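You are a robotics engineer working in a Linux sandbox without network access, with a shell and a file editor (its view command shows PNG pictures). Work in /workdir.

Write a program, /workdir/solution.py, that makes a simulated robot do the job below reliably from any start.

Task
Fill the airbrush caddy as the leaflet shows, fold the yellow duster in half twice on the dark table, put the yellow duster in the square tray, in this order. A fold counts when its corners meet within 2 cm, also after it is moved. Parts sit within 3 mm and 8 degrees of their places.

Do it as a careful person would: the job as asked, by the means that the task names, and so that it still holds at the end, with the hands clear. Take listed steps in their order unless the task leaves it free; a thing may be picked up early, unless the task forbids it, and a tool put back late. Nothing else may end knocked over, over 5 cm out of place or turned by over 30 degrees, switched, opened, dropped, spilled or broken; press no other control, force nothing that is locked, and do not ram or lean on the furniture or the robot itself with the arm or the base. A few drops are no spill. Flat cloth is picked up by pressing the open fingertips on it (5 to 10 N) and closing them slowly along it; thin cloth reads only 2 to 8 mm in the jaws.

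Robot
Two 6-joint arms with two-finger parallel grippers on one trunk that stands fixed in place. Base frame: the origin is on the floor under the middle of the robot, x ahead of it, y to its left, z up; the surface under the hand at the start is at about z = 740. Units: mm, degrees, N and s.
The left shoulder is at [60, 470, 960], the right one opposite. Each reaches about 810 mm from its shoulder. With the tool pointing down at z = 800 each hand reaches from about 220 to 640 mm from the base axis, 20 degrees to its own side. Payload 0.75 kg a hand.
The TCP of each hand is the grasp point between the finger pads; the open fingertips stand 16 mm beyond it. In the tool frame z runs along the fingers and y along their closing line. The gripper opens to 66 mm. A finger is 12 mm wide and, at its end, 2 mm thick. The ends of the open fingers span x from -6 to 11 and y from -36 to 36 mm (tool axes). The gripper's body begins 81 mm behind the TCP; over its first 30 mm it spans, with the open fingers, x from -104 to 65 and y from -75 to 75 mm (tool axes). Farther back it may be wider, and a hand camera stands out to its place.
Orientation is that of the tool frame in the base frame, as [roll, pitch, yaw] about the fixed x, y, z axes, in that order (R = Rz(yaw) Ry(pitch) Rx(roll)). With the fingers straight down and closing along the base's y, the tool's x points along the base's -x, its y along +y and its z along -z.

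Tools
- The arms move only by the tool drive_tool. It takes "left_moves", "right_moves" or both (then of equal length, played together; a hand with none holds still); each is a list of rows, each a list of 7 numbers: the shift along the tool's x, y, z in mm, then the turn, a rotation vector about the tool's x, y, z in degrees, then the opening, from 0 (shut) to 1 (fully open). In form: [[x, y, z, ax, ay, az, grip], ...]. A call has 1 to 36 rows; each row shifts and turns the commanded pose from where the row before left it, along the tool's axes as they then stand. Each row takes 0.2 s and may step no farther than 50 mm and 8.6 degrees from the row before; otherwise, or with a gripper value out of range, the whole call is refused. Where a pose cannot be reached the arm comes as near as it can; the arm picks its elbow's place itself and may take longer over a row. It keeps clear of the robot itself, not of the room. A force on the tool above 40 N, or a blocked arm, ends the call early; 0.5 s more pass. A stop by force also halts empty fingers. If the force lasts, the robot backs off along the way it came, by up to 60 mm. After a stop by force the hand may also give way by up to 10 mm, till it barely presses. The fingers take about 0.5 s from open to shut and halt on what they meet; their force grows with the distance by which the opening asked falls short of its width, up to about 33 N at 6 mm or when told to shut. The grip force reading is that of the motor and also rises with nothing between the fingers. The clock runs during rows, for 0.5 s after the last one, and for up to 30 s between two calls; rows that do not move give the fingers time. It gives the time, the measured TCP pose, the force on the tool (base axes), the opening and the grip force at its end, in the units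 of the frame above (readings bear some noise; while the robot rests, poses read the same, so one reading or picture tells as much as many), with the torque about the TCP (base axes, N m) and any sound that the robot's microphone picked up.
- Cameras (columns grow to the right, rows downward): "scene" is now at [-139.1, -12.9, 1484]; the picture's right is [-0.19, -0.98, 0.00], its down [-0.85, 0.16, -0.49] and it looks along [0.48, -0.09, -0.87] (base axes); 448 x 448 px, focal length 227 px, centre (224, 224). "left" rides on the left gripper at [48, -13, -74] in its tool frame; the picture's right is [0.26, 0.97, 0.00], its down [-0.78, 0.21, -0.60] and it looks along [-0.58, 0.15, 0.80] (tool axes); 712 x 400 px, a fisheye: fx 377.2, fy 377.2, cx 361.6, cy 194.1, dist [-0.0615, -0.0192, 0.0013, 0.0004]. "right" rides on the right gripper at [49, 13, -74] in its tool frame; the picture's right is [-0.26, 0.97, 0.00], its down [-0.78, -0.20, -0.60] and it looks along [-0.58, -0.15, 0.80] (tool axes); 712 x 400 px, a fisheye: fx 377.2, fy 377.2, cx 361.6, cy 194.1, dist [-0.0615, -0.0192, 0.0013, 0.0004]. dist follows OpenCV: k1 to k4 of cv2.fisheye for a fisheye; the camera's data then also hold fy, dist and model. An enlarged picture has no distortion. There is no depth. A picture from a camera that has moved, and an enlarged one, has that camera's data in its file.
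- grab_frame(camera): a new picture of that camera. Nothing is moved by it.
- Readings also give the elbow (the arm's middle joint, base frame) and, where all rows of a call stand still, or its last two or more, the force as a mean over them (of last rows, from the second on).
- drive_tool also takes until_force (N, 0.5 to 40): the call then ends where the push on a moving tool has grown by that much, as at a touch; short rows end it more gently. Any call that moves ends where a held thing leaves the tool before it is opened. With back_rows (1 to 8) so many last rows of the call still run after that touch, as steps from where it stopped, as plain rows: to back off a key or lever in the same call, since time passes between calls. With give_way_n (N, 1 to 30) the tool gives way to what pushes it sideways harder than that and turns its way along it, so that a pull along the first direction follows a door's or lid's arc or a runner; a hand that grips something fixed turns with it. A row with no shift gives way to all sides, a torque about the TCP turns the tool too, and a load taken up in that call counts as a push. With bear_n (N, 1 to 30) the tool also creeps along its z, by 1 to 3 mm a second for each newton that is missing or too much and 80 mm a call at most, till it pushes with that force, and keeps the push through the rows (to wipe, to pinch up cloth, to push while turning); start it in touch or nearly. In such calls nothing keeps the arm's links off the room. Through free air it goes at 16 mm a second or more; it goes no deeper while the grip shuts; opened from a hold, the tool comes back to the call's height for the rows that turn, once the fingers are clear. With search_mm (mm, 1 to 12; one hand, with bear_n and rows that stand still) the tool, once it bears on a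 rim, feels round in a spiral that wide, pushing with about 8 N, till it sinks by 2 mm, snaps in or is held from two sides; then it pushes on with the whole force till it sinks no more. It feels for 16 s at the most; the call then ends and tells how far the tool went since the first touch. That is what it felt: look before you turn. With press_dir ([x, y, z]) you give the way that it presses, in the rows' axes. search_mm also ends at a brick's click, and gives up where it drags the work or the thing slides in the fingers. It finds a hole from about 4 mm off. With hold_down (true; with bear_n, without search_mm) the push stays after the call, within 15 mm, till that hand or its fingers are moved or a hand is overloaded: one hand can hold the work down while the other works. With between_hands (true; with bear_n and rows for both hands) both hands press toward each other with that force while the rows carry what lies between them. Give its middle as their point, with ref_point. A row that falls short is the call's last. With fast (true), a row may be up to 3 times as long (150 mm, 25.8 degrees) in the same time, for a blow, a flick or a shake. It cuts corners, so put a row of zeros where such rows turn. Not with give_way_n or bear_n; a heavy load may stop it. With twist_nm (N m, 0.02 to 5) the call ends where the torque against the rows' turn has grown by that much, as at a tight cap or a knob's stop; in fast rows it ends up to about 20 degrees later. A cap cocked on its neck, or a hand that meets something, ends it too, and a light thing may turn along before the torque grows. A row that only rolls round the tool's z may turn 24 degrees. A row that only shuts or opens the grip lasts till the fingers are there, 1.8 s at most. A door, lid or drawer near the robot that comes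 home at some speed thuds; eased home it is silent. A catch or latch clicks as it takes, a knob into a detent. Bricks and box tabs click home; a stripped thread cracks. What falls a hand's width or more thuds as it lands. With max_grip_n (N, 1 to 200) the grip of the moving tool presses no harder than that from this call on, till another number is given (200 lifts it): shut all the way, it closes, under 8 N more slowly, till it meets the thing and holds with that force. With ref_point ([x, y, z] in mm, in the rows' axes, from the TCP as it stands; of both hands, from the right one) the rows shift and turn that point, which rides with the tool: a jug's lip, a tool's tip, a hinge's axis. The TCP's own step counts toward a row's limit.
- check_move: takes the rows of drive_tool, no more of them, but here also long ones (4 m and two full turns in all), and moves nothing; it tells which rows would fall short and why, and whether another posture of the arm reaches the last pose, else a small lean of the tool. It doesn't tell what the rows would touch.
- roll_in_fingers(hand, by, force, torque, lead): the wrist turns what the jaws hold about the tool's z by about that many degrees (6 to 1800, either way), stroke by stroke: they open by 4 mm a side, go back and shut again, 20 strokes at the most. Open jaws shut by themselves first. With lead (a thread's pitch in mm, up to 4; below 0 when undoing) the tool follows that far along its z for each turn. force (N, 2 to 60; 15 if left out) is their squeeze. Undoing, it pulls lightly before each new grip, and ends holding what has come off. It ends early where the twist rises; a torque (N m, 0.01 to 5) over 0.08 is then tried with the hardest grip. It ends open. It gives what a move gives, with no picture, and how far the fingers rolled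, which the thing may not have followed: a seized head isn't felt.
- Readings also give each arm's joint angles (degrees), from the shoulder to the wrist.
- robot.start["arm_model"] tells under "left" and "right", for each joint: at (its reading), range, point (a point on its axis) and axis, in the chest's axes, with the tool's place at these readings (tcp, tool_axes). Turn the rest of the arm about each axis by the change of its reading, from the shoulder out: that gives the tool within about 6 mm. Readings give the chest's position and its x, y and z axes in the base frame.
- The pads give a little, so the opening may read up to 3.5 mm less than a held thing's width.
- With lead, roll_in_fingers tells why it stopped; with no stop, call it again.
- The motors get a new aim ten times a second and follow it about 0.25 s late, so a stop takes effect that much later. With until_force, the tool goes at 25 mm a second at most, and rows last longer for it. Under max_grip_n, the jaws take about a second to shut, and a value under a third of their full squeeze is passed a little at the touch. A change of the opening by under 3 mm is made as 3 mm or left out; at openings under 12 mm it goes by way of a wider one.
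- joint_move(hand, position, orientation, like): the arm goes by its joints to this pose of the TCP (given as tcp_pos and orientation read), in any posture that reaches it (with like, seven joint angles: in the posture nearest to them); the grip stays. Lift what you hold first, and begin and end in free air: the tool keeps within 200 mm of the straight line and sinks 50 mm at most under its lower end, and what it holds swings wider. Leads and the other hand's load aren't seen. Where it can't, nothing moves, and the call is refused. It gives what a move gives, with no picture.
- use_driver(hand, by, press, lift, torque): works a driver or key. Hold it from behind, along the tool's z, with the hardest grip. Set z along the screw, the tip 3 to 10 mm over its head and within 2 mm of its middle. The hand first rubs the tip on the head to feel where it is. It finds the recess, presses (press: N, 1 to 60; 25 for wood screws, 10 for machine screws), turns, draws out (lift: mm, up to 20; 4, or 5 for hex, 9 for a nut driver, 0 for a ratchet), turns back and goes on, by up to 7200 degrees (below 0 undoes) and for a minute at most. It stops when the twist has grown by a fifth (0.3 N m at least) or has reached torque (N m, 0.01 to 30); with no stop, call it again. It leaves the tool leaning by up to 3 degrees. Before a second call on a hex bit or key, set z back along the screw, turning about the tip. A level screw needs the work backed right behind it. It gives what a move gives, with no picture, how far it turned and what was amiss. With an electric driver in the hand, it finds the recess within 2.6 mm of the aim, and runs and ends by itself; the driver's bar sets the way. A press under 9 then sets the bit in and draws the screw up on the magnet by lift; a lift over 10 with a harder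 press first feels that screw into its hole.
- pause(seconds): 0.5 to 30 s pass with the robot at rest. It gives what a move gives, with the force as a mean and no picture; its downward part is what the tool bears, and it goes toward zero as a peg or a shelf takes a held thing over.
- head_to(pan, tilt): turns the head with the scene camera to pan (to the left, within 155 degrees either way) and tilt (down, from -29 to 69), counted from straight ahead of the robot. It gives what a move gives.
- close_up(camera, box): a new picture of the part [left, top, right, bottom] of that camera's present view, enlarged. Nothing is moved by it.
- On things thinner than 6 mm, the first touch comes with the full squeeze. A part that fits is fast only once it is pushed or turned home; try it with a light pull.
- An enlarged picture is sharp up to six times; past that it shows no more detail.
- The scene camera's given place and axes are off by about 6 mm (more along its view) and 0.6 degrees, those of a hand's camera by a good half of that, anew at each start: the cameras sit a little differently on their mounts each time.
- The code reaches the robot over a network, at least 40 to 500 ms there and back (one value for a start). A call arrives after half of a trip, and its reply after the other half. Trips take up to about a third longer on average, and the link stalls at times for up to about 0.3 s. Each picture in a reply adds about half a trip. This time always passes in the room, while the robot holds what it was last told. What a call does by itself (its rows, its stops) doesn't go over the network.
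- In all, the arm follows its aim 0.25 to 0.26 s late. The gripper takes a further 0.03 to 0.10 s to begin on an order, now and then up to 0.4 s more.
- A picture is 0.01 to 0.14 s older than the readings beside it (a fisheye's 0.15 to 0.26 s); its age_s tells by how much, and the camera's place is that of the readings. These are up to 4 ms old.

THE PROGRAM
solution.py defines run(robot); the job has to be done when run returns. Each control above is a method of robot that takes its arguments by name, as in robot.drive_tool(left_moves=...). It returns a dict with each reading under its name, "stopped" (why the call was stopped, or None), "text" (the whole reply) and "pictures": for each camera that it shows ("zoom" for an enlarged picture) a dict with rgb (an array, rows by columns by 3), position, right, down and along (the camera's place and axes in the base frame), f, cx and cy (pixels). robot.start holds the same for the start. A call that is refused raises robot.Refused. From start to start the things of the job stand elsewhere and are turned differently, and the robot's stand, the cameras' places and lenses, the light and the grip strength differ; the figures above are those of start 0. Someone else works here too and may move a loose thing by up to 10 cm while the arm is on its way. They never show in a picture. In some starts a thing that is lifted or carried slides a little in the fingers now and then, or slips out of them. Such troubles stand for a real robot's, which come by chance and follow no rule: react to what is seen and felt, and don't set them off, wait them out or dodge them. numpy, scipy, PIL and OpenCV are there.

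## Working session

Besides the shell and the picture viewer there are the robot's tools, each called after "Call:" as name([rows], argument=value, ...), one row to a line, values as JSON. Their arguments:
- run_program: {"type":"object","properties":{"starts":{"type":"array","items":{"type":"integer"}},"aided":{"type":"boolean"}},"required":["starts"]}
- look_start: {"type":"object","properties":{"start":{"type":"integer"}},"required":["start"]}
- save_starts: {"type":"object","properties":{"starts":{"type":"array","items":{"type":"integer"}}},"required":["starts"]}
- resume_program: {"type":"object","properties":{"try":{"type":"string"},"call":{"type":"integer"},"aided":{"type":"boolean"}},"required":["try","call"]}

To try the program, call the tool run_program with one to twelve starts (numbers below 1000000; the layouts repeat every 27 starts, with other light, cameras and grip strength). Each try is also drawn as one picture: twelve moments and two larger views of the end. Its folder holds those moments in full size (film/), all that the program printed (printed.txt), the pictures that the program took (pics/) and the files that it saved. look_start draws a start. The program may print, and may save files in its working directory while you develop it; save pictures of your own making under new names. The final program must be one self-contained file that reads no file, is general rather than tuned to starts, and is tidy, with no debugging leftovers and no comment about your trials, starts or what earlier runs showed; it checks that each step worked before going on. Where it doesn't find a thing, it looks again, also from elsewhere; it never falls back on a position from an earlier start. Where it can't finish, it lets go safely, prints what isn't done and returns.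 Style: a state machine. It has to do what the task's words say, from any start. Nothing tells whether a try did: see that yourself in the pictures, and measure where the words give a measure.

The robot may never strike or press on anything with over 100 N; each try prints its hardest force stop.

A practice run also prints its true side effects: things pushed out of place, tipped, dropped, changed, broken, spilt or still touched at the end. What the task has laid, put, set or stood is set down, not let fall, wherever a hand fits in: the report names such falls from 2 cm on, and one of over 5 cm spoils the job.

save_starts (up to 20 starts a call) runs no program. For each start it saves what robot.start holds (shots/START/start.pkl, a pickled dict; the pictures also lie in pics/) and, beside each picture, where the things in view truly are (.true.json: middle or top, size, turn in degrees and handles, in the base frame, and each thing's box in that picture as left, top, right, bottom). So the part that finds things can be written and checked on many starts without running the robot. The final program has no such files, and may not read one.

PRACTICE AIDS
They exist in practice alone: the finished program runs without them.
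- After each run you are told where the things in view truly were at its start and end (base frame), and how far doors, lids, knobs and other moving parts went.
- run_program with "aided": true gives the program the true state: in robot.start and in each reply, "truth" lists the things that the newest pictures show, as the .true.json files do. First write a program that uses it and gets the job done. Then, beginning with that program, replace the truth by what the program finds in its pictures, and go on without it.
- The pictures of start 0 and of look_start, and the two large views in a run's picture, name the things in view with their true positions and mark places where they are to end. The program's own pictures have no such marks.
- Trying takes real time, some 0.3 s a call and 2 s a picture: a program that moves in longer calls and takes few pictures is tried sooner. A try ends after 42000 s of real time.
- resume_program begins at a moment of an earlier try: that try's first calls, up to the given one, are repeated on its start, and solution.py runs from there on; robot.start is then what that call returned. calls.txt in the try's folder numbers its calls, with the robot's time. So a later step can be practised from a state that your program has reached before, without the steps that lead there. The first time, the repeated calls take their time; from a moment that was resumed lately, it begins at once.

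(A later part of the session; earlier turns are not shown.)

View /workdir/dev/a.png

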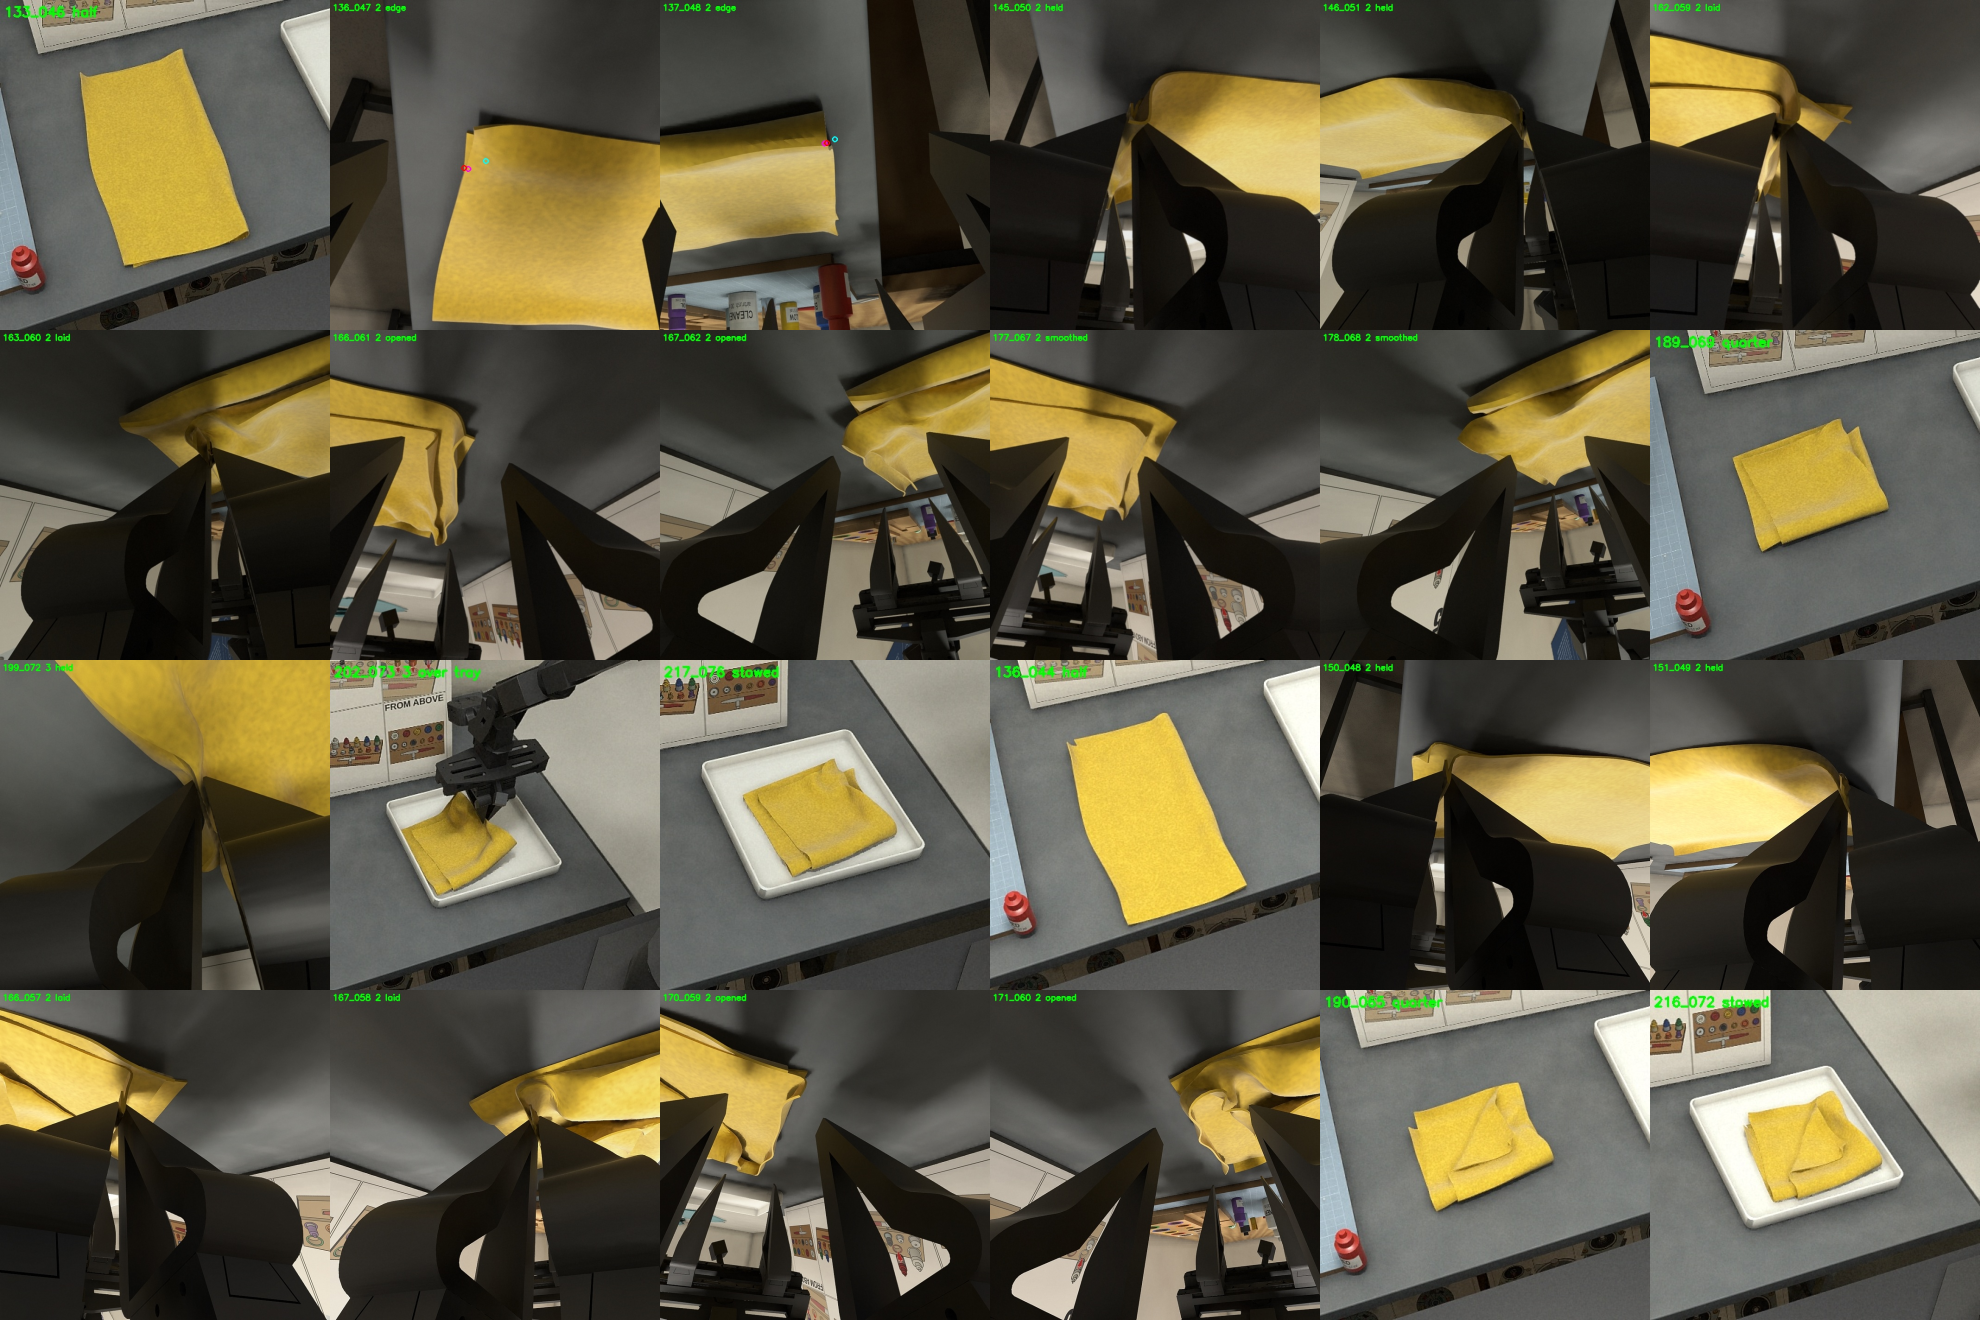

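```bash
cd /workdir && wc -l src/*.py dev/drv/*.py dev/hooks.py && cat src/70_cloth.py
```

```text
   115 src/10_geometry.py
   300 src/20_shapes.py
   340 src/30_vision.py
   325 src/35_scene.py
   352 src/40_arm.py
   288 src/50_plan.py
   224 src/60_parts.py
   302 src/70_cloth.py
   156 src/80_job.py
    38 dev/drv/aided1.py
    25 dev/drv/c1.py
     8 dev/drv/c2.py
     8 dev/drv/c3.py
    96 dev/drv/c4.py
    96 dev/drv/c5.py
    68 dev/drv/c6.py
    33 dev/drv/c7.py
    34 dev/drv/c8.py
     1 dev/drv/none.py
    20 dev/drv/steps.py
    38 dev/drv/util.py
    76 dev/hooks.py
  2943 total


# ------------------------------------------------------ handling the duster

TIP = np.array([3.5, 0, Fingers.TIP])       # the middle of the fingertips
P = dict(force=3, gap=5, opening=(0, 36, 36, 0, 44), tilt=(0, 1, 4, 0, 8), inset=(0, 13, 18, 0, 0), slope=0.62, stretch=4, drop=9, iron=-3, pat=0, share=0.5, tow=42)  # dev
def probe(*a): pass  # dev
record, _job, _stage = probe, [0], ['']  # dev


def tips_at(rotation, point):
    """Tool poses that have the fingertips at a point, for a rotation or a stack of them."""
    T = np.tile(np.eye(4), rotation.shape[:-2] + (1, 1))
    T[..., :3, :3], T[..., :3, 3] = rotation, point - rotation @ TIP
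    return T


def tips(arm):
    return carry(arm.T, TIP)


def at_height(points, height):
    """Points moved to a height over the table."""
    return points * (1, 1, 0) + Z * (TABLE_Z + height)


class Pinch:
    """One or two hands that hold an edge of the duster. Their fingers close along `ahead`, the way that the
    edge faces; `sides` tells for each hand whether its camera is to the left (1) or to the right (-1) of that.
    Points are rows, one for each hand."""
    LEANS = np.arange(-48, 49, 4.0)
    TAB = 26.0      # how much of the cloth is in the fingers

    def __init__(self, world, sides, ahead, leans, layers):
        self.world, self.arms, self.sides, self.ahead = world, list(sides), np.array(list(sides.values())), ahead
        self.attitudes, self.leans, self.layers = None, np.array(leans, float), layers
        self.opening, self.tilt, self.inset = P['opening'][layers], P['tilt'][layers], P['inset'][layers]
        self.onward = Z * 35        # how much farther the hands have to be able to go from a stance

    @property
    def across(self):
        return np.cross(Z, self.ahead)

    @property
    def outward(self):
        return np.outer(self.sides, self.across)

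    @property
    def poses(self):
        return np.array([arm.T for arm in self.arms])

    @property
    def points(self):
        return np.array([tips(arm) for arm in self.arms])

    def reverse(self):
        """Call the opposite direction ahead."""
        self.ahead, self.attitudes, self.sides, self.leans = -self.ahead, -self.attitudes, -self.sides, -self.leans

    def stance(self, points, tilt=0, play=20):
        """Tool poses with the fingertips at the points: in reach, clear of each other and near to the last ones.
        They may lean sideways, and differ by about `play` from the wished tilt, which puts the wrist ahead."""
        attitudes = np.array(list(itertools.product(self.LEANS, self.LEANS if play else [tilt])))
        rotations = turn(Z * bearing(self.ahead)) @ hinge(Y, attitudes[:, 1]) @ hinge(X, attitudes[:, 0])
        ranked = []
        for index, (arm, point) in enumerate(zip(self.arms, points)):
            poses = tips_at(rotations @ pointing(-90 * self.sides[index]), point)
            cost = (((attitudes - (self.leans[index], tilt)) / (12, play or 1)) ** 2).sum(1)
            cost += posture_cost(arm, poses) + posture_cost(arm, shifted(poses, self.onward))
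            if self.attitudes is not None:
                cost += (((attitudes - self.attitudes[index]) / 20) ** 2).sum(1)
            order, cloud = np.argsort(cost)[:min(150, np.isfinite(cost).sum())], hand_cloud(arm, max(arm.opening, 10))
            if len(order):
                gap = self.world.clearance(shifted(poses[order], Z * 6), cloud, off_walls=8)
                cost[order] += np.maximum(8 - gap, 0) ** 2 / 8
                order = order[gap > 2.5]
            ranked.append([(cost[k], attitudes[k], poses[k], carry(poses[k], cloud)) for k in order])
        for choice in sorted(itertools.product(*ranked), key=lambda choice: sum(option[0] for option in choice))[:3000]:
            _, attitudes, poses, clouds = zip(*choice)
            if len(clouds) == 1 or cKDTree(clouds[0]).query(clouds[1], distance_upper_bound=22)[0].min() > 22:
                self.attitudes = np.array(attitudes)
                return np.array(poses)
        raise Trouble('the hands do not reach the duster')

    def through(self, stances, pace=0.4, opening=None, free=True):
        """Take the hands through stances, without a halt between them."""
        tip = pose(position=TIP)
        ways = np.array([self.poses, *stances]).swapaxes(0, 1) @ tip
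        twists = np.array([list(map(twist_between, way, way[1:])) for way in ways])
        marks = np.r_[0, np.cumsum(np.maximum(norm(twists[..., :3]) / 45, norm(twists[..., 3:]) / 8).max(0) + 0.01)]
        shares = np.interp(eased(int(2 + 1.5 * marks[-1] / pace)) * marks[-1], marks, np.arange(len(marks)))
        legs = np.minimum(shares.astype(int), len(stances) - 1)
        drive({arm: arm.route(np.array([twisted(way[leg], twist[leg] * (share - leg)) for leg, share in zip(legs, shares)]) @ inverse(tip))
               for arm, way, twist in zip(self.arms, ways, twists)}, opening, free)
        note('through', self.attitudes.ravel(), *[np.r_[tips(arm) - way[-1, :3, 3], arm.opening] for arm, way in zip(self.arms, ways)])  # dev

    def way_to(self, start, end, turned=0, play=20):
        """Stances from one set of points to another, whose line and the fingers turn by an angle on the way."""
        count = int(max(norm(end - start).max() / 45, abs(turned) / 12)) + 1
        stances, spokes = [], start - start.mean(0)
        rest = end - start.mean(0) - spokes @ turn(Z * turned).T
        for share in np.arange(1, count + 1) / count:
            self.ahead = turn(Z * turned / count) @ self.ahead
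            stances.append(self.stance(start.mean(0) + spokes @ turn(Z * turned * share).T + rest * share, play=play))
        return stances

    def go(self, *waypoints, turned=0, play=20, pace=0.4):
        """Take the fingertips through sets of points; on the last leg they turn by an angle."""
        stops = [self.points, *waypoints]
        self.through([stance for start, end in zip(stops, waypoints)
                      for stance in self.way_to(start, end, turned * (end is waypoints[-1]), play)], pace)
        self.check_hold()

    def check_hold(self):
        if min(arm.opening for arm in self.arms) < 0.4:
            raise Trouble('the duster is not in the fingers')

    def standing(self, T, point, opening, finger=1):
        """A tool pose, shifted so that the fingertip ahead (1) or behind (-1) stands with its inner edge at a point."""
        side = finger * np.sign(T[:3, 1] @ self.ahead)
        T = tips_at(T[:3, :3], point - T[:3, 1] * side * opening / 2)
        sole = carry(T, [(x, side * (opening / 2 + y), Fingers.TIP) for x in (-2, 9) for y in (0, 2)])
        return shifted(T, Z * (point[2] - sole[:, 2].min()))

    def footing(self, edges):
        """Tool poses with the open fingers astride points of the edge, the one ahead just outside of it."""
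        middles = at_height(edges + self.ahead * (P['gap'] - self.opening / 2), 2 + self.opening / 2 * np.sin(self.tilt * RAD))
        return np.array([self.standing(T, at_height(edge + self.ahead * P['gap'], 0), self.opening)
                         for T, edge in zip(self.stance(middles, self.tilt, 0), edges)])

    def edge_seen(self, arm, edge, outward):
        """Where exactly to take the edge, as the hand camera sees it."""
        edge = at_height(edge, self.layers)
        view = arm.look(frame_at(edge, 40))
        before = edge  # dev
        if self.inset:
            edge = cloth_corner(view, edge + outward * self.inset, self.ahead + outward) - outward * self.inset
        offsets = cloth_rim(view, edge) - edge
        beyond = (offsets @ self.ahead)[abs(offsets @ outward) < 9].max(initial=-99)
        mark(view, 'edge', [before, edge, edge + self.ahead * beyond]); note('edge', arm.name, edge + self.ahead * beyond - before)  # dev
        if abs(beyond) > 30:
            raise Trouble("the duster's edge is not where it was seen")
        return edge + self.ahead * beyond

    def take(self, points):
        """Pinch the edge at points, or just inside of them where they are corners, and lift it a little."""
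        edges = points - self.outward * self.inset
        footing = self.footing(edges)
        for arm, T in zip(self.arms, shifted(footing, self.outward * 14 - footing[:, :3, 2] * 40)):
            travel(self.world, arm, T, arm.WIDEST)
        edges = np.array([self.edge_seen(*each) for each in zip(self.arms, edges, self.outward)])
        over = shifted(self.footing(edges), Z * (8 + self.layers))
        self.through([shifted(over, Z)], 0.3, self.opening)
        for arm, T in zip(self.arms, over):
            arm.settle(T, TIP, 1.0, 2)
        self.leans, self.span = self.attitudes[:, 0], norm(edges[0] - edges[-1])
        probe('before', self.arms[:1], dict(edges=edges))  # dev
        self.scoop(at_height(edges + self.ahead * P['gap'], 0))
        self.through([shifted(self.poses, Z * 20)], 0.15, 0, False)
        probe('held', self.arms)  # dev
        self.onward = Z * 5
        self.check_hold()

    def pressing(self, arm, poses):
        return arm.route(np.array(poses)) + arm.spring(-Z * P['force'], poses[-1])

    def scoop(self, starts):
        """Press the fingertips down and close them slowly; the one ahead goes the whole way and raises the edge."""
        widths = np.r_[np.linspace(self.opening, 0, int(self.opening / 3.3) + 1), 0, 0]
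        poses = {arm: [self.standing(arm.T, start - self.ahead * (self.opening - max(width, 3)), width) for width in widths]
                 for arm, start in zip(self.arms, starts)}
        row = 0
        for _ in range(3):
            drive({arm: np.vstack([arm.route(straight(arm.T, poses[arm][row], count=3)), self.pressing(arm, poses[arm][row:row + 1])])
                   for arm in self.arms}, free=False, max_grip_n=200)
            note('press', *[np.r_[tips(arm) - carry(poses[arm][row], TIP), arm.read('wrist_force')] for arm in self.arms])  # dev
            if not drive({arm: self.pressing(arm, poses[arm][row + 1:]) for arm in self.arms}, widths[row + 1:], False, True):
                break
            row = min(np.argmax(widths < min(arm.opening for arm in self.arms) + 1), len(widths) - 2)
        note('closed', *[np.r_[tips(arm) - carry(poses[arm][-1], TIP), arm.read('wrist_force'), arm.opening, arm.read('grasp_force')] for arm in self.arms])  # dev

    def over(self, corners, short, height):
        """Where the fingertips are when the held corners are a little short of others, with the edge just taut."""
        points = at_height(corners - self.outward * self.inset - self.ahead * (self.TAB + short), height)
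        return points.mean(0) + unit(points - points.mean(0)) * (self.span + P['stretch']) / 2

    def corners_seen(self, corners):
        """The corners that lie ahead, as far as the hand cameras see them."""
        corners = at_height(corners, self.layers)
        for index, (arm, outward) in enumerate(zip(self.arms, self.outward)):
            view = arm.look(frame_at(corners[index], 45))
            before = corners[index].copy()  # dev
            try:
                corners[index] = cloth_corner(view, corners[index], self.ahead + outward)
            except Trouble:
                note('corner not seen', arm.name)  # dev
                pass
            mark(view, 'corner', [before, corners[index]]); note('corner', arm.name, corners[index], corners[index] - before)  # dev
        return corners

    def lay_on(self, corners, radius):
        """Bring the held corners down on the ones that lie ahead, let go and smooth them.
        The layers do not slide on each other, so the fold has to roll to its place while the hands are high."""
        thickness = 4 * self.layers
        corners = self.corners_seen(corners)
        waypoints = [self.over(corners, radius - self.TAB, radius - self.TAB + 2)]
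        for height in (85, 42):
            self.go(*waypoints, self.over(corners, P['slope'] * height, thickness + height), play=12, pace=0.3)
            corners, waypoints = self.corners_seen(corners), []
            record(_job[0], f'{_stage[0]} at {height}', dict(corners=corners))  # dev
        goals = self.over(corners, P['slope'] * P['drop'] / 2, thickness + P['drop'])
        self.go(goals + Z * 4 - self.ahead * 2, play=8, pace=0.15)
        for arm, goal in zip(self.arms, goals):
            arm.settle(tips_at(arm.T[:3, :3], goal), TIP, 1.5, 2)
        probe('laid', self.arms, dict(corners=corners, goals=goals))  # dev
        self.let_go()
        self.smooth(corners)
        self.leave()

    def let_go(self):
        """Open the finger ahead, so that the edge falls that way."""
        widths = np.linspace(8, 44, 5)
        ways = [np.array([shifted(T, (Z * abs(T[2, 1]) + self.ahead) * (width - 4) / 2) for width in widths]) for T in self.poses]
        drive({arm: arm.route(way) for arm, way in zip(self.arms, ways)}, widths, False)
        self.through([shifted(self.poses, Z * 18)], 0.2)
        probe('opened', self.arms)  # dev

    def smooth(self, corners):
        """Hold the cloth down with one fingertip, and stroke the kink out of its edge with the other."""
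        anchors = at_height(corners - self.outward * 12 - self.ahead * 42, 4 * self.layers)
        stance, widths = self.stance(anchors + self.ahead * 12 + Z * 6, P['iron'], 0), np.linspace(6, 36 if P['pat'] else 52, 9)
        ways = [[self.standing(T, anchor, width, -1) for width in widths] for T, anchor in zip(stance, anchors)]
        starts = np.array([way[0] for way in ways])
        self.through([shifted(starts, Z * 26)], 0.3, 6)
        self.through([shifted(starts, Z * 6)], 0.2)
        drive({arm: np.vstack([arm.route(straight(arm.T, way[0], count=2)), self.pressing(arm, [way[0], *way, way[-1]])])
               for arm, way in zip(self.arms, ways)}, np.r_[6, 6, 6, widths, widths[-1]], False)
        note('stroked', *[np.r_[tips(arm) - carry(way[-1], TIP), arm.read('wrist_force'), np.arcsin(arm.T[2, 1]) / RAD] for arm, way in zip(self.arms, ways)])  # dev
        probe('stroked', self.arms)  # dev
        if P['pat']:
            ends = [self.standing(pose(turn(self.across * 6) @ way[-1][:3, :3]), anchor + self.ahead * widths[-1], widths[-1]) for way, anchor in zip(ways, anchors)]
            drive({arm: self.pressing(arm, straight(way[-1], end, count=6)) for arm, way, end in zip(self.arms, ways, ends)}, free=False)
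            probe('patted', self.arms)  # dev
        self.through([shifted(self.poses, Z * 25)], 0.2, free=False)
        probe('smoothed', self.arms)  # dev

    def leave(self):
        up = self.points + Z * 30
        self.go(up, up + Z * 30 + [Y * 70 * arm.side for arm in self.arms], play=8)


def fold_once(job):
    """Take the duster up by its near edge, turn it, lay half of it down and the other half on that."""
    world, (left, right) = job.world, job.arms
    near_right, far_right, far_left, near_left = world.duster.corners
    span = (near_right + near_left - far_right - far_left) / 2
    length, width = norm(span), norm(near_left - near_right)
    lowest, highest = world.tray.middle[1] + 128 + length / 4, world.caddy.T[1, 3] - 170 - length / 4
    middle = np.array([world.caddy.T[0, 3] - 280 + width / 2, np.clip(-110, lowest, highest), 0])
    pinch = Pinch(world, {left: -1, right: 1}, unit(span), (20, 4), 1)
    pinch.take(np.array([near_left, near_right]))

    hang = length - pinch.TAB
    spokes, edge = np.outer((-1, 1), X) * pinch.span / 2, middle + Y * length / 4
    start, turned = pinch.points, wrap(-90 - bearing(pinch.ahead))
    high = at_height(edge + Y * 15, hang + 20)
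    pinch.go(at_height(start, 110), high - X * 50 + spokes @ turn(-Z * turned).T, high + spokes, turned=turned)
    pinch.go(at_height(edge - Y * 25 + spokes, hang - 18), at_height(edge - Y * (length / 2 + 8) + spokes, length / 2 - 18), pace=0.3)
    pinch.reverse()
    probe('half down')  # dev
    pinch.lay_on(at_height(edge + pinch.outward * width / 2, 1), length / 2)


def fold_again(job):
    """Turn the near end of the halved duster over onto its far end."""
    world, (left, right) = job.world, job.arms
    near_right, far_right, far_left, near_left = world.duster.corners
    span = (near_right + near_left - far_right - far_left) / 2
    pinch = Pinch(world, {left: -1, right: 1}, unit(span), (28, -20), 2)
    pinch.take(np.array([near_left, near_right]))
    pinch.reverse()
    pinch.go(at_height(pinch.points, norm(span) / 2 - 18), pace=0.3)
    probe('risen')  # dev
    pinch.lay_on(np.array([far_left, far_right]) - pinch.ahead * 52, norm(span) / 2)


def stow(job):
    """Take the folded duster by a fold and draw it into the tray."""
    world, arm, tray = job.world, job.arms[1], job.world.tray
    near_right, far_right, far_left, near_left = world.duster.corners
    span = (near_right + far_right - far_left - near_left) / 2
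    pinch = Pinch(world, {arm: -1}, unit(span), (0,), 4)
    pinch.take(world.duster.edge_near(near_right + (far_right - near_right) * P['share'], unit(span))[None])
    turned = (bearing(tray.T[:3, 0]) - bearing(span) + 45) % 90 - 45
    ahead = turn(Z * turned) @ pinch.ahead
    goal = at_height(tray.middle + ahead * (norm(span) / 2 - pinch.TAB + 18), Tray.FLOOR + 16)[None]
    pinch.go(at_height(pinch.points, P['tow']), at_height(goal - ahead * 40, P['tow']), turned=turned, pace=0.3)
    probe('over tray')  # dev
    pinch.go(goal, play=12, pace=0.25)
    probe('laid', pinch.arms)  # dev
    pinch.let_go()
    pinch.leave()
```

```bash
cd /workdir && cat src/10_geometry.py src/40_arm.py
```

```text
"""Fill the airbrush caddy, fold the duster twice and lay it in the tray.

Units are mm and degrees. A pose is a 4x4 matrix. A twist is a shift and a
rotation vector, in world axes, about the origin of the pose it applies to.
The world is the robot's base frame as the levelled scene camera sees it.
"""
import itertools
import re
from collections import Counter

import cv2
import numpy as np
from scipy.linalg import block_diag
from scipy.spatial import cKDTree
from scipy.spatial.transform import Rotation

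cv2.setNumThreads(1)

X, Y, Z = np.eye(3)
RAD = np.pi / 180


# ---------------------------------------------------------------- geometry

def norm(v):
    return np.linalg.norm(v, axis=-1)


def unit(v):
    v = np.asarray(v, float)
    return v / np.maximum(norm(v), 1e-9)[..., None]


def turn(vector):
    return cv2.Rodrigues(np.asarray(vector, float) * RAD)[0]


def turn_of(matrix):
    return Rotation.from_matrix(matrix).as_rotvec() / RAD


def angle(a, b):
    return np.arccos(np.clip(unit(a) @ unit(b), -1, 1)) / RAD


def bearing(v):
    return np.arctan2(v[1], v[0]) / RAD


def towards(heading):
    return np.array([np.cos(heading * RAD), np.sin(heading * RAD), 0.0])


def wrap(degrees):
    return (degrees + 180) % 360 - 180


def pose(rotation=None, position=(0, 0, 0)):
    T = np.eye(4)
    if rotation is not None:
        T[:3, :3] = rotation
    T[:3, 3] = position
    return T


def inverse(T):
    return pose(T[:3, :3].T, -T[:3, :3].T @ T[:3, 3])


def carry(T, points):
    return np.asarray(points) @ T[:3, :3].T + T[:3, 3]


def shifted(T, shift):
    T = T.copy()
    T[..., :3, 3] += shift
    return T


def twisted(T, twist):
    T = shifted(T, twist[:3])
    T[..., :3, :3] = turn(twist[3:]) @ T[..., :3, :3]
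    return T


def twist_between(A, B):
    return np.r_[B[:3, 3] - A[:3, 3], turn_of(B[:3, :3] @ A[:3, :3].T)]


def lever(arm):
    """The matrix that restates a twist about a point `arm` away."""
    M = np.eye(6)
    M[:3, 3:] = np.cross(np.eye(3), arm).T * RAD
    return M


def swing(a, b):
    """The shortest rotation that takes direction a to direction b."""
    axis = np.cross(a, b)
    if norm(axis) < 1e-6:
        axis = np.cross(a, X if abs(unit(a)[0]) < 0.7 else Y)
    return turn(unit(axis) * angle(a, b))


def spread(shift, tilt, axes=None):
    """Covariance of a twist from standard deviations along the given axes."""
    B = np.diag(np.r_[np.ones(3) * shift, np.ones(3) * tilt])
    if axes is not None:
        B = np.kron(np.eye(2), axes) @ B
    return B @ B.T


def pointing(heading, lean=0.0):
    """Tool axes: fingers down, then leaning towards a heading, camera behind."""
    return turn(Z * heading) @ turn(-Y * lean) @ np.diag([-1.0, 1.0, -1.0])


# -------------------------------------------------------------------- arms

class Trouble(Exception):
    """A step did not work as planned."""


class Link:
    """The robot's controls and its newest readings."""

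    def __init__(self, robot):
        self.robot, self.readings = robot, robot.start

    def call(self, control, **arguments):
        try:
            reply = getattr(self.robot, control)(**arguments)
        except self.robot.Refused as refusal:
            raise Trouble(f'{control} was refused: {refusal}') from refusal
        if 'left_tcp_pos' in reply:
            self.readings = reply
        return reply


def hinge(axis, degrees):
    """Rotations about one base axis, for any array of angles."""
    cross = np.cross(np.eye(3), axis)
    radians = np.asarray(degrees)[..., None, None] * RAD
    return np.eye(3) + np.sin(radians) * cross + (1 - np.cos(radians)) * cross @ cross


class Chain:
    """An arm's kinematics as its motors read them. Works on stacks of poses and of joint angles."""
    UPPER_ARM, FOREARM, HAND = np.array([59.55, 0, 300]), 300.0, 199.74

    def __init__(self, side):
        self.side, self.shoulder = side, np.array([60, 470 * side, 960.0])

    def forward(self, q):
        q = np.moveaxis(q, -1, 0)
        upper = hinge(Z, -self.side * q[0]) @ hinge(Y, q[1])
        fore = upper @ hinge(Y, q[2])
        tool = fore @ hinge(Z, -self.side * q[3]) @ hinge(Y, q[4]) @ hinge(Z, -self.side * q[5])
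        T = np.tile(np.eye(4), q.shape[1:] + (1, 1))
        T[..., :3, :3] = tool
        T[..., :3, 3] = self.shoulder + upper @ self.UPPER_ARM + fore[..., 2] * self.FOREARM + tool[..., 2] * self.HAND
        return T

    def joints(self, T):
        """Joint angles with the elbow up; the elbow is straight where the pose is out of reach."""
        x, y, z = np.moveaxis(T[..., :3, 3] - T[..., :3, 2] * self.HAND - self.shoulder, -1, 0)
        upper, crook = norm(self.UPPER_ARM), np.arctan2(self.UPPER_ARM[0], self.UPPER_ARM[2])
        cosine = (x * x + y * y + z * z - upper ** 2 - self.FOREARM ** 2) / (2 * upper * self.FOREARM)
        bend = np.arccos(np.clip(cosine, -1, 1))
        lift = np.arctan2(np.hypot(x, y), z) - np.arctan2(self.FOREARM * np.sin(bend), upper + self.FOREARM * np.cos(bend))
        swivel = np.arctan2(y, x)
        wrist = hinge(Y, -(lift + bend) / RAD) @ hinge(Z, -swivel / RAD) @ T[..., :3, :3]
        return np.stack([-self.side * swivel, lift - crook, bend + crook,
                         -self.side * np.arctan2(wrist[..., 1, 2], wrist[..., 0, 2]),
                         np.arccos(np.clip(wrist[..., 2, 2], -1, 1)),
                         -self.side * np.arctan2(wrist[..., 2, 1], -wrist[..., 2, 0])], -1) / RAD


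class Calibration:
    """A Kalman filter for how the true hand and its camera lie off the readings."""
    OFFSET, SAG, BASE, MOUNT, LOCAL = slice(0, 6), slice(6, 12), slice(12, 18), slice(18, 24), slice(24, 30)
    LOCAL_DOUBT = spread(1.5, 0.3)

    def __init__(self, chain, mount):
        self.chain, self.mount, self.state = chain, mount, np.zeros(30)
        self.doubt = block_diag(np.eye(6) * 2.0 ** 2, np.eye(6) * 0.6 ** 2, spread([7, 7, 3], [0.25, 0.25, 0.7]),
                                spread([2.2, 2.2, 5.5], 0.35, mount[:3, :3]), self.LOCAL_DOUBT)

    def bend(self, q, state):
        """What the true joint angles have over the read ones: offsets, and sag under the arm's weight."""
        _, upper, elbow, roll, pitch, _ = np.moveaxis(q * RAD, -1, 0)
        fore = upper + elbow
        loads = [0 * fore, 0.6 * (np.sin(upper + 0.2) + np.sin(fore)), np.sin(fore),
                 np.sin(fore) * np.sin(roll) * np.sin(pitch),
                 np.cos(fore) * np.sin(pitch) + np.sin(fore) * np.cos(roll) * np.cos(pitch), 0 * fore]
        return state[self.OFFSET] + state[self.SAG] * np.stack(loads, -1)

    def base(self, state):
        shoulder = pose(position=self.chain.shoulder)
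        return twisted(shoulder, state[self.BASE]) @ inverse(shoulder)

    def tool(self, q, state=None):
        state = self.state if state is None else state
        return twisted(self.base(state) @ self.chain.forward(q + self.bend(q, state)), state[self.LOCAL])

    def joints(self, T):
        true = self.chain.joints(inverse(self.base(self.state)) @ twisted(T, -self.state[self.LOCAL]))
        return true - self.bend(true - self.bend(true, self.state), self.state)

    def camera(self, q, state=None):
        state = self.state if state is None else state
        return self.tool(q, state) @ twisted(self.mount, state[self.MOUNT])

    def sensitivity(self, apparent):
        """How the state changes `apparent(state)`, a pose."""
        now = apparent(self.state)
        return np.array([twist_between(now, apparent(self.state + 0.01 * e)) / 0.01 for e in np.eye(30)]).T

    def learn(self, H, doubt, twist, information):
        """Take in that a thing, expected with covariance `doubt`, was seen off by `twist`."""
        weight = np.linalg.inv(doubt)
        gain = self.doubt @ H.T @ weight
        self.state = self.state - gain @ twist
        self.doubt = self.doubt - gain @ (doubt - np.linalg.inv(weight + information)) @ gain.T

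    def wander(self, travel):
        """The error that the joint model leaves changes as the arm moves."""
        keep = np.ones(30)
        keep[self.LOCAL] = np.exp(-travel / 400 - 0.002)
        self.state, self.doubt = self.state * keep, self.doubt * np.outer(keep, keep)
        self.doubt[self.LOCAL, self.LOCAL] += self.LOCAL_DOUBT * (1 - keep[-1] ** 2)


def eased(count):
    t = np.arange(1, count + 1) / count
    return t * t * (3 - 2 * t)


def row_count(A, B, pace):
    """How many rows an eased move takes at a share of the top speed."""
    twist = twist_between(A, B)
    return int(np.ceil(1 + 1.5 * max(norm(twist[:3]) / 45, norm(twist[3:]) / 8) / pace))


def straight(A, B, pace=0.6, count=None):
    twist = twist_between(A, B)
    return np.array([twisted(A, twist * t) for t in eased(count or row_count(A, B, pace))])


class Arm:
    """One arm. Poses are true tool poses in the world; routes are lists of read joint angles."""
    LOWEST = np.array([-150, -90, 19, -160, 8, -172])
    HIGHEST = np.array([150, 68.5, 165, 160, 122, 172])
    STIFFNESS = np.array([1.4, 1.4, 1.4, 1.4, 1.4, 1.4])     # N m per degree
    WIDEST, LEAST_STEP = 66.0, 0.025

    def __init__(self, link, name):
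        self.link, self.name, self.side = link, name, 1 if name == 'left' else -1
        self.chain = Chain(self.side)
        self.lens = link.robot.start['pictures'][name]
        self.calibration = Calibration(self.chain, inverse(self.read_pose()) @ camera_pose(self.lens))
        self.calibrated, self.last_look = False, self.q
        # Friction: what each joint reads over its command after moving down (row 0) or up (row 1).
        self.lag = np.array([[0.3, 1.8, 1.1, 0.25, 0.15, 0.35], [-0.3, 0.2, 0.1, -0.25, -0.15, -0.35]])
        self.aim, self.aim_known = self.chain.forward(self.q - self.lag.mean(0)), False
        self.grip, self.held, self.parked = 1.0, None, False
        self.tones = np.float32([5.25, -0.04, 0])

    def read(self, key):
        return self.link.readings[f'{self.name}_{key}']

    def read_pose(self):
        return pose(Rotation.from_euler('xyz', self.read('orientation'), degrees=True).as_matrix(), self.read('tcp_pos'))

    @property
    def q(self):
        coarse = np.delete(np.array(self.read('joint angles'), float), 2)
        fine = self.chain.joints(self.read_pose())
        return fine if abs(fine - coarse).max() < 2 else coarse

    @property
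    def T(self):
        return self.calibration.tool(self.q)

    def uncertainty(self, T):
        """The standard deviation of the tool's place at a pose, in mm."""
        q = self.calibration.joints(T)
        H = self.calibration.sensitivity(lambda state: self.calibration.tool(q, state))[:3]
        return np.sqrt(np.linalg.eigvalsh(H @ self.calibration.doubt @ H.T)[-1])

    @property
    def opening(self):
        return self.read('opening')

    def margin(self, q):
        """Degrees to the nearest limit of each joint."""
        return np.minimum(q - self.LOWEST, self.HIGHEST - q)

    def route(self, poses):
        q = self.calibration.joints(poses)
        if self.margin(q).min() < -1.4 or abs(np.diff(np.vstack([self.q, q]), axis=0)).max() > 60:
            raise Trouble('a pose is out of reach')
        return q

    def aims(self, route):
        """Commanded poses that lead the joints along a route in spite of their friction."""
        lag, before, out = self.q - self.chain.joints(self.aim), self.q, []
        for q in route:
            moving = abs(q - before) > self.LEAST_STEP
            lag = np.where(moving, self.lag[(q > before) * 1, np.arange(6)], lag)
            before = np.where(moving, q, before)
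            out.append(self.chain.forward(before - lag))
        return out

    def learn_lag(self, before, route):
        """Update the friction estimate from where a free move ended."""
        lag = self.q - self.chain.joints(self.aim)
        steps = np.diff(np.vstack([before, route]), axis=0)
        for joint, asked in enumerate(steps.T):
            tail = np.cumsum(asked[::-1])
            if abs(tail).max() > self.LEAST_STEP:
                up = int(tail[np.argmax(abs(tail) > self.LEAST_STEP)] > 0)
                change = lag[joint] - self.lag[up, joint]
                self.lag[up, joint] += 0.6 * change
                self.lag[1 - up, joint] += 0.3 * change * (len(route) > 8)
        middle, half = self.lag.mean(0), np.maximum((self.lag[0] - self.lag[1]) / 2, 0.02)
        self.lag = middle + np.outer((1, -1), half)

    def follow(self, route, opening=None, free=True, **options):
        return drive({self: route}, opening, free, **options)

    def move(self, T, opening=None, pace=0.6, free=True, **options):
        """Go straight to a pose."""
        return self.follow(self.route(straight(self.T, T, pace)), opening, free, **options)

    def miss(self, T, point):
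        """How far a point of the tool is from where the pose T would put it."""
        return carry(T, point) - carry(self.T, point)

    def settle(self, T, point=(0, 0, 10), within=0.6, tries=3):
        """Correct the pose until a point of the tool is in its place; the wrist, which sticks, is left alone."""
        if norm(twist_between(self.T, T)[3:]) > 1.5:
            self.move(T, pace=0.3)
        for _ in range(tries):
            q, miss = self.q, self.miss(T, point)
            if norm(miss * (1, 1, 0.5)) < within:
                break
            now = carry(self.T, point)
            J = np.array([carry(self.calibration.tool(q + step), point) - now for step in np.eye(6)[:3]]).T
            step = np.r_[np.linalg.solve(J.T @ J + 0.3 * np.eye(3), J.T @ miss), 0, 0, 0]
            self.follow(q + step * np.array([[0.5], [1]]))

    def jump(self, q):
        """Go by joint_move, which also tells the commanded pose anew."""
        aim = self.chain.forward(q - self.lag.mean(0))
        reply = self.link.call('joint_move', hand=self.name, position=aim[:3, 3].tolist(),
                               orientation=Rotation.from_matrix(aim[:3, :3]).as_euler('xyz', degrees=True).tolist(),
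                               like=np.insert(q, 2, 0).tolist())
        self.aim, self.aim_known = aim, not reply['stopped']

    def bear(self, force, direction=-Z, rows=3, **options):
        """Stand still and push along a direction with a force."""
        return self.follow([self.q] * rows, free=False, expect_stop=True, bear_n=force,
                           press_dir=(direction @ self.T[:3, :3]).tolist(), **options)

    def spring(self, force, T):
        """How far the soft joints must be asked beyond a pose to push with a force on what the tool touches there."""
        q = self.calibration.joints(T)
        reach = np.array([self.calibration.tool(q + step)[:3, 3] - T[:3, 3] for step in np.eye(6)]) / RAD / 1000
        return reach @ force / self.STIFFNESS

    def check_hold(self, width):
        if self.opening < width - 6:
            name, self.held = self.held.name, None
            raise Trouble(f'the {name} has slipped from the fingers')

    def set_opening(self, opening, **options):
        self.follow([self.q], opening, False, **options)

    def look(self, points):
        """An enlarged picture of the hand camera that holds the points."""
        self.calibration.wander(abs(self.q - self.last_look) @ (8, 8, 6, 4, 4, 2))
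        self.last_look = self.q
        T, lens = self.calibration.camera(self.q), self.lens
        local = carry(inverse(T), points)
        off_axis = np.minimum(np.arctan2(norm(local[:, :2]), local[:, 2]), 1.0)
        radius = off_axis * (1 + np.polyval([*lens['dist'][::-1], 0], off_axis ** 2))
        uv = unit(local[:, :2]) * radius[:, None] * lens['f'] + (lens['cx'], lens['cy'])
        size = np.array(lens['rgb'].shape[1::-1])
        half = np.minimum(np.clip(np.ptp(uv, axis=0).max() / 2 + 6, 65, 260), size / 2)
        centre = np.clip((uv.min(0) + uv.max(0)) / 2, half, size - half)
        box = np.r_[centre - half, centre + half].astype(int).tolist()
        picture = self.link.call('close_up', camera=self.name, box=box)['pictures']['zoom']
        view = View(picture['rgb'], picture['f'], (picture['cx'], picture['cy']), T,
                    Thing('fingers', Fingers(self.opening), self.T))
        balance(view, self.tones)
        return view

    def observe(self, view, thing, others=(), least=0.5):
        """Find a thing near its expected pose, and learn about the arm from it. Gives the thing as seen, or None."""
        calibration, q = self.calibration, self.q
        seen_from_camera = inverse(view.T) @ thing.T
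        H = calibration.sensitivity(lambda state: calibration.camera(q, state) @ seen_from_camera)
        doubt = H @ calibration.doubt @ H.T + thing.doubt
        found = search(thing, view, doubt, others)
        if found.found < least or found.count < 20:
            return None
        if surprise(thing.T, found.T, doubt) < 45:
            calibration.learn(H, doubt, twist_between(thing.T, found.T), found.information / 4)
        correction = calibration.camera(q) @ inverse(view.T)
        view.T, view.hand = calibration.camera(q), view.hand.at(self.T)
        seen = thing.at(correction @ found.T)
        seen.doubt = np.linalg.inv(np.linalg.inv(thing.doubt) + found.information / 20) + spread(0.7, 0.7)
        return seen

    def find_fingertips(self):
        """Learn where the hand camera sits from the fingertips in its picture."""
        calibration, tips = self.calibration, Thing('fingertips', Fingertips(self.opening), np.eye(4))
        view = self.look(carry(self.T, [(x, y, 16) for x in (-25, 20) for y in (-55, 55)]))
        view.T, view.hand = twisted(calibration.mount, calibration.state[calibration.MOUNT]), None
        H = calibration.sensitivity(lambda state: twisted(calibration.mount, state[calibration.MOUNT]) @ inverse(view.T))
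        doubt = H @ calibration.doubt @ H.T + spread(0.15, 0.2)
        found = search(tips, view, doubt)
        if found.found > 0.6:
            calibration.learn(H, doubt, twist_between(tips.T, found.T), found.information / 4)
        return found.found > 0.6


def drive(routes, opening=None, free=True, expect_stop=False, tremble=0, **options):
    """Play routes of equal length for one or both arms. `opening` is one width or one for each row."""
    arms = list(routes)
    link, before = arms[0].link, [arm.q for arm in arms]
    aims = [arm.aims(routes[arm]) for arm in arms]
    rows = [[] for _ in arms]
    for index, goals in enumerate(zip(*aims)):
        twists = [twist_between(arm.aim, goal) for arm, goal in zip(arms, goals)]
        pieces = int(max(max(norm(twist[:3]) / 49, norm(twist[3:]) / 8.5) for twist in twists)) + 1
        for arm, twist, moves in zip(arms, twists, rows):
            if opening is not None:
                arm.grip = float(np.clip(np.broadcast_to(opening, len(aims[0]))[index] / arm.WIDEST, 0, 1))
            for _ in range(pieces):
                moves.append([*(twist[:3] @ arm.aim[:3, :3] / pieces), *(twist[3:] @ arm.aim[:3, :3] / pieces), arm.grip])
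                arm.aim = twisted(arm.aim, twist / pieces)
    for arm, moves in zip(arms, rows):
        moves.append([0, 0, 0, 0, 0, 0, arm.grip])
        arm.parked = False
        for index, row in enumerate(moves[:len(moves) // 2 * 2]):
            row[0] += tremble * (-1) ** index
    calls = np.array_split(np.array(rows), (len(rows[0]) + 35) // 36, axis=1)
    for call in calls:
        try:
            reply = link.call('drive_tool', **options, **{f'{arm.name}_moves': moves.tolist() for arm, moves in zip(arms, call)})
            short = max(map(float, re.findall(r'short by ([\d.]+) mm', reply['text'])), default=0)
            stopped = reply['stopped'] or (short > 4 and 'a pose was not reached')
        except Trouble as refusal:
            stopped = str(refusal)
        if stopped or 'bear_n' in options:
            for arm in arms:
                arm.aim, arm.aim_known = arm.chain.forward(arm.q - arm.lag.mean(0)), False
        if stopped:
            if expect_stop:
                return stopped
            raise Trouble(f'the move was stopped: {stopped}')
    if free:
        for arm, q in zip(arms, before):
            arm.learn_lag(q, routes[arm])
    return None
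```

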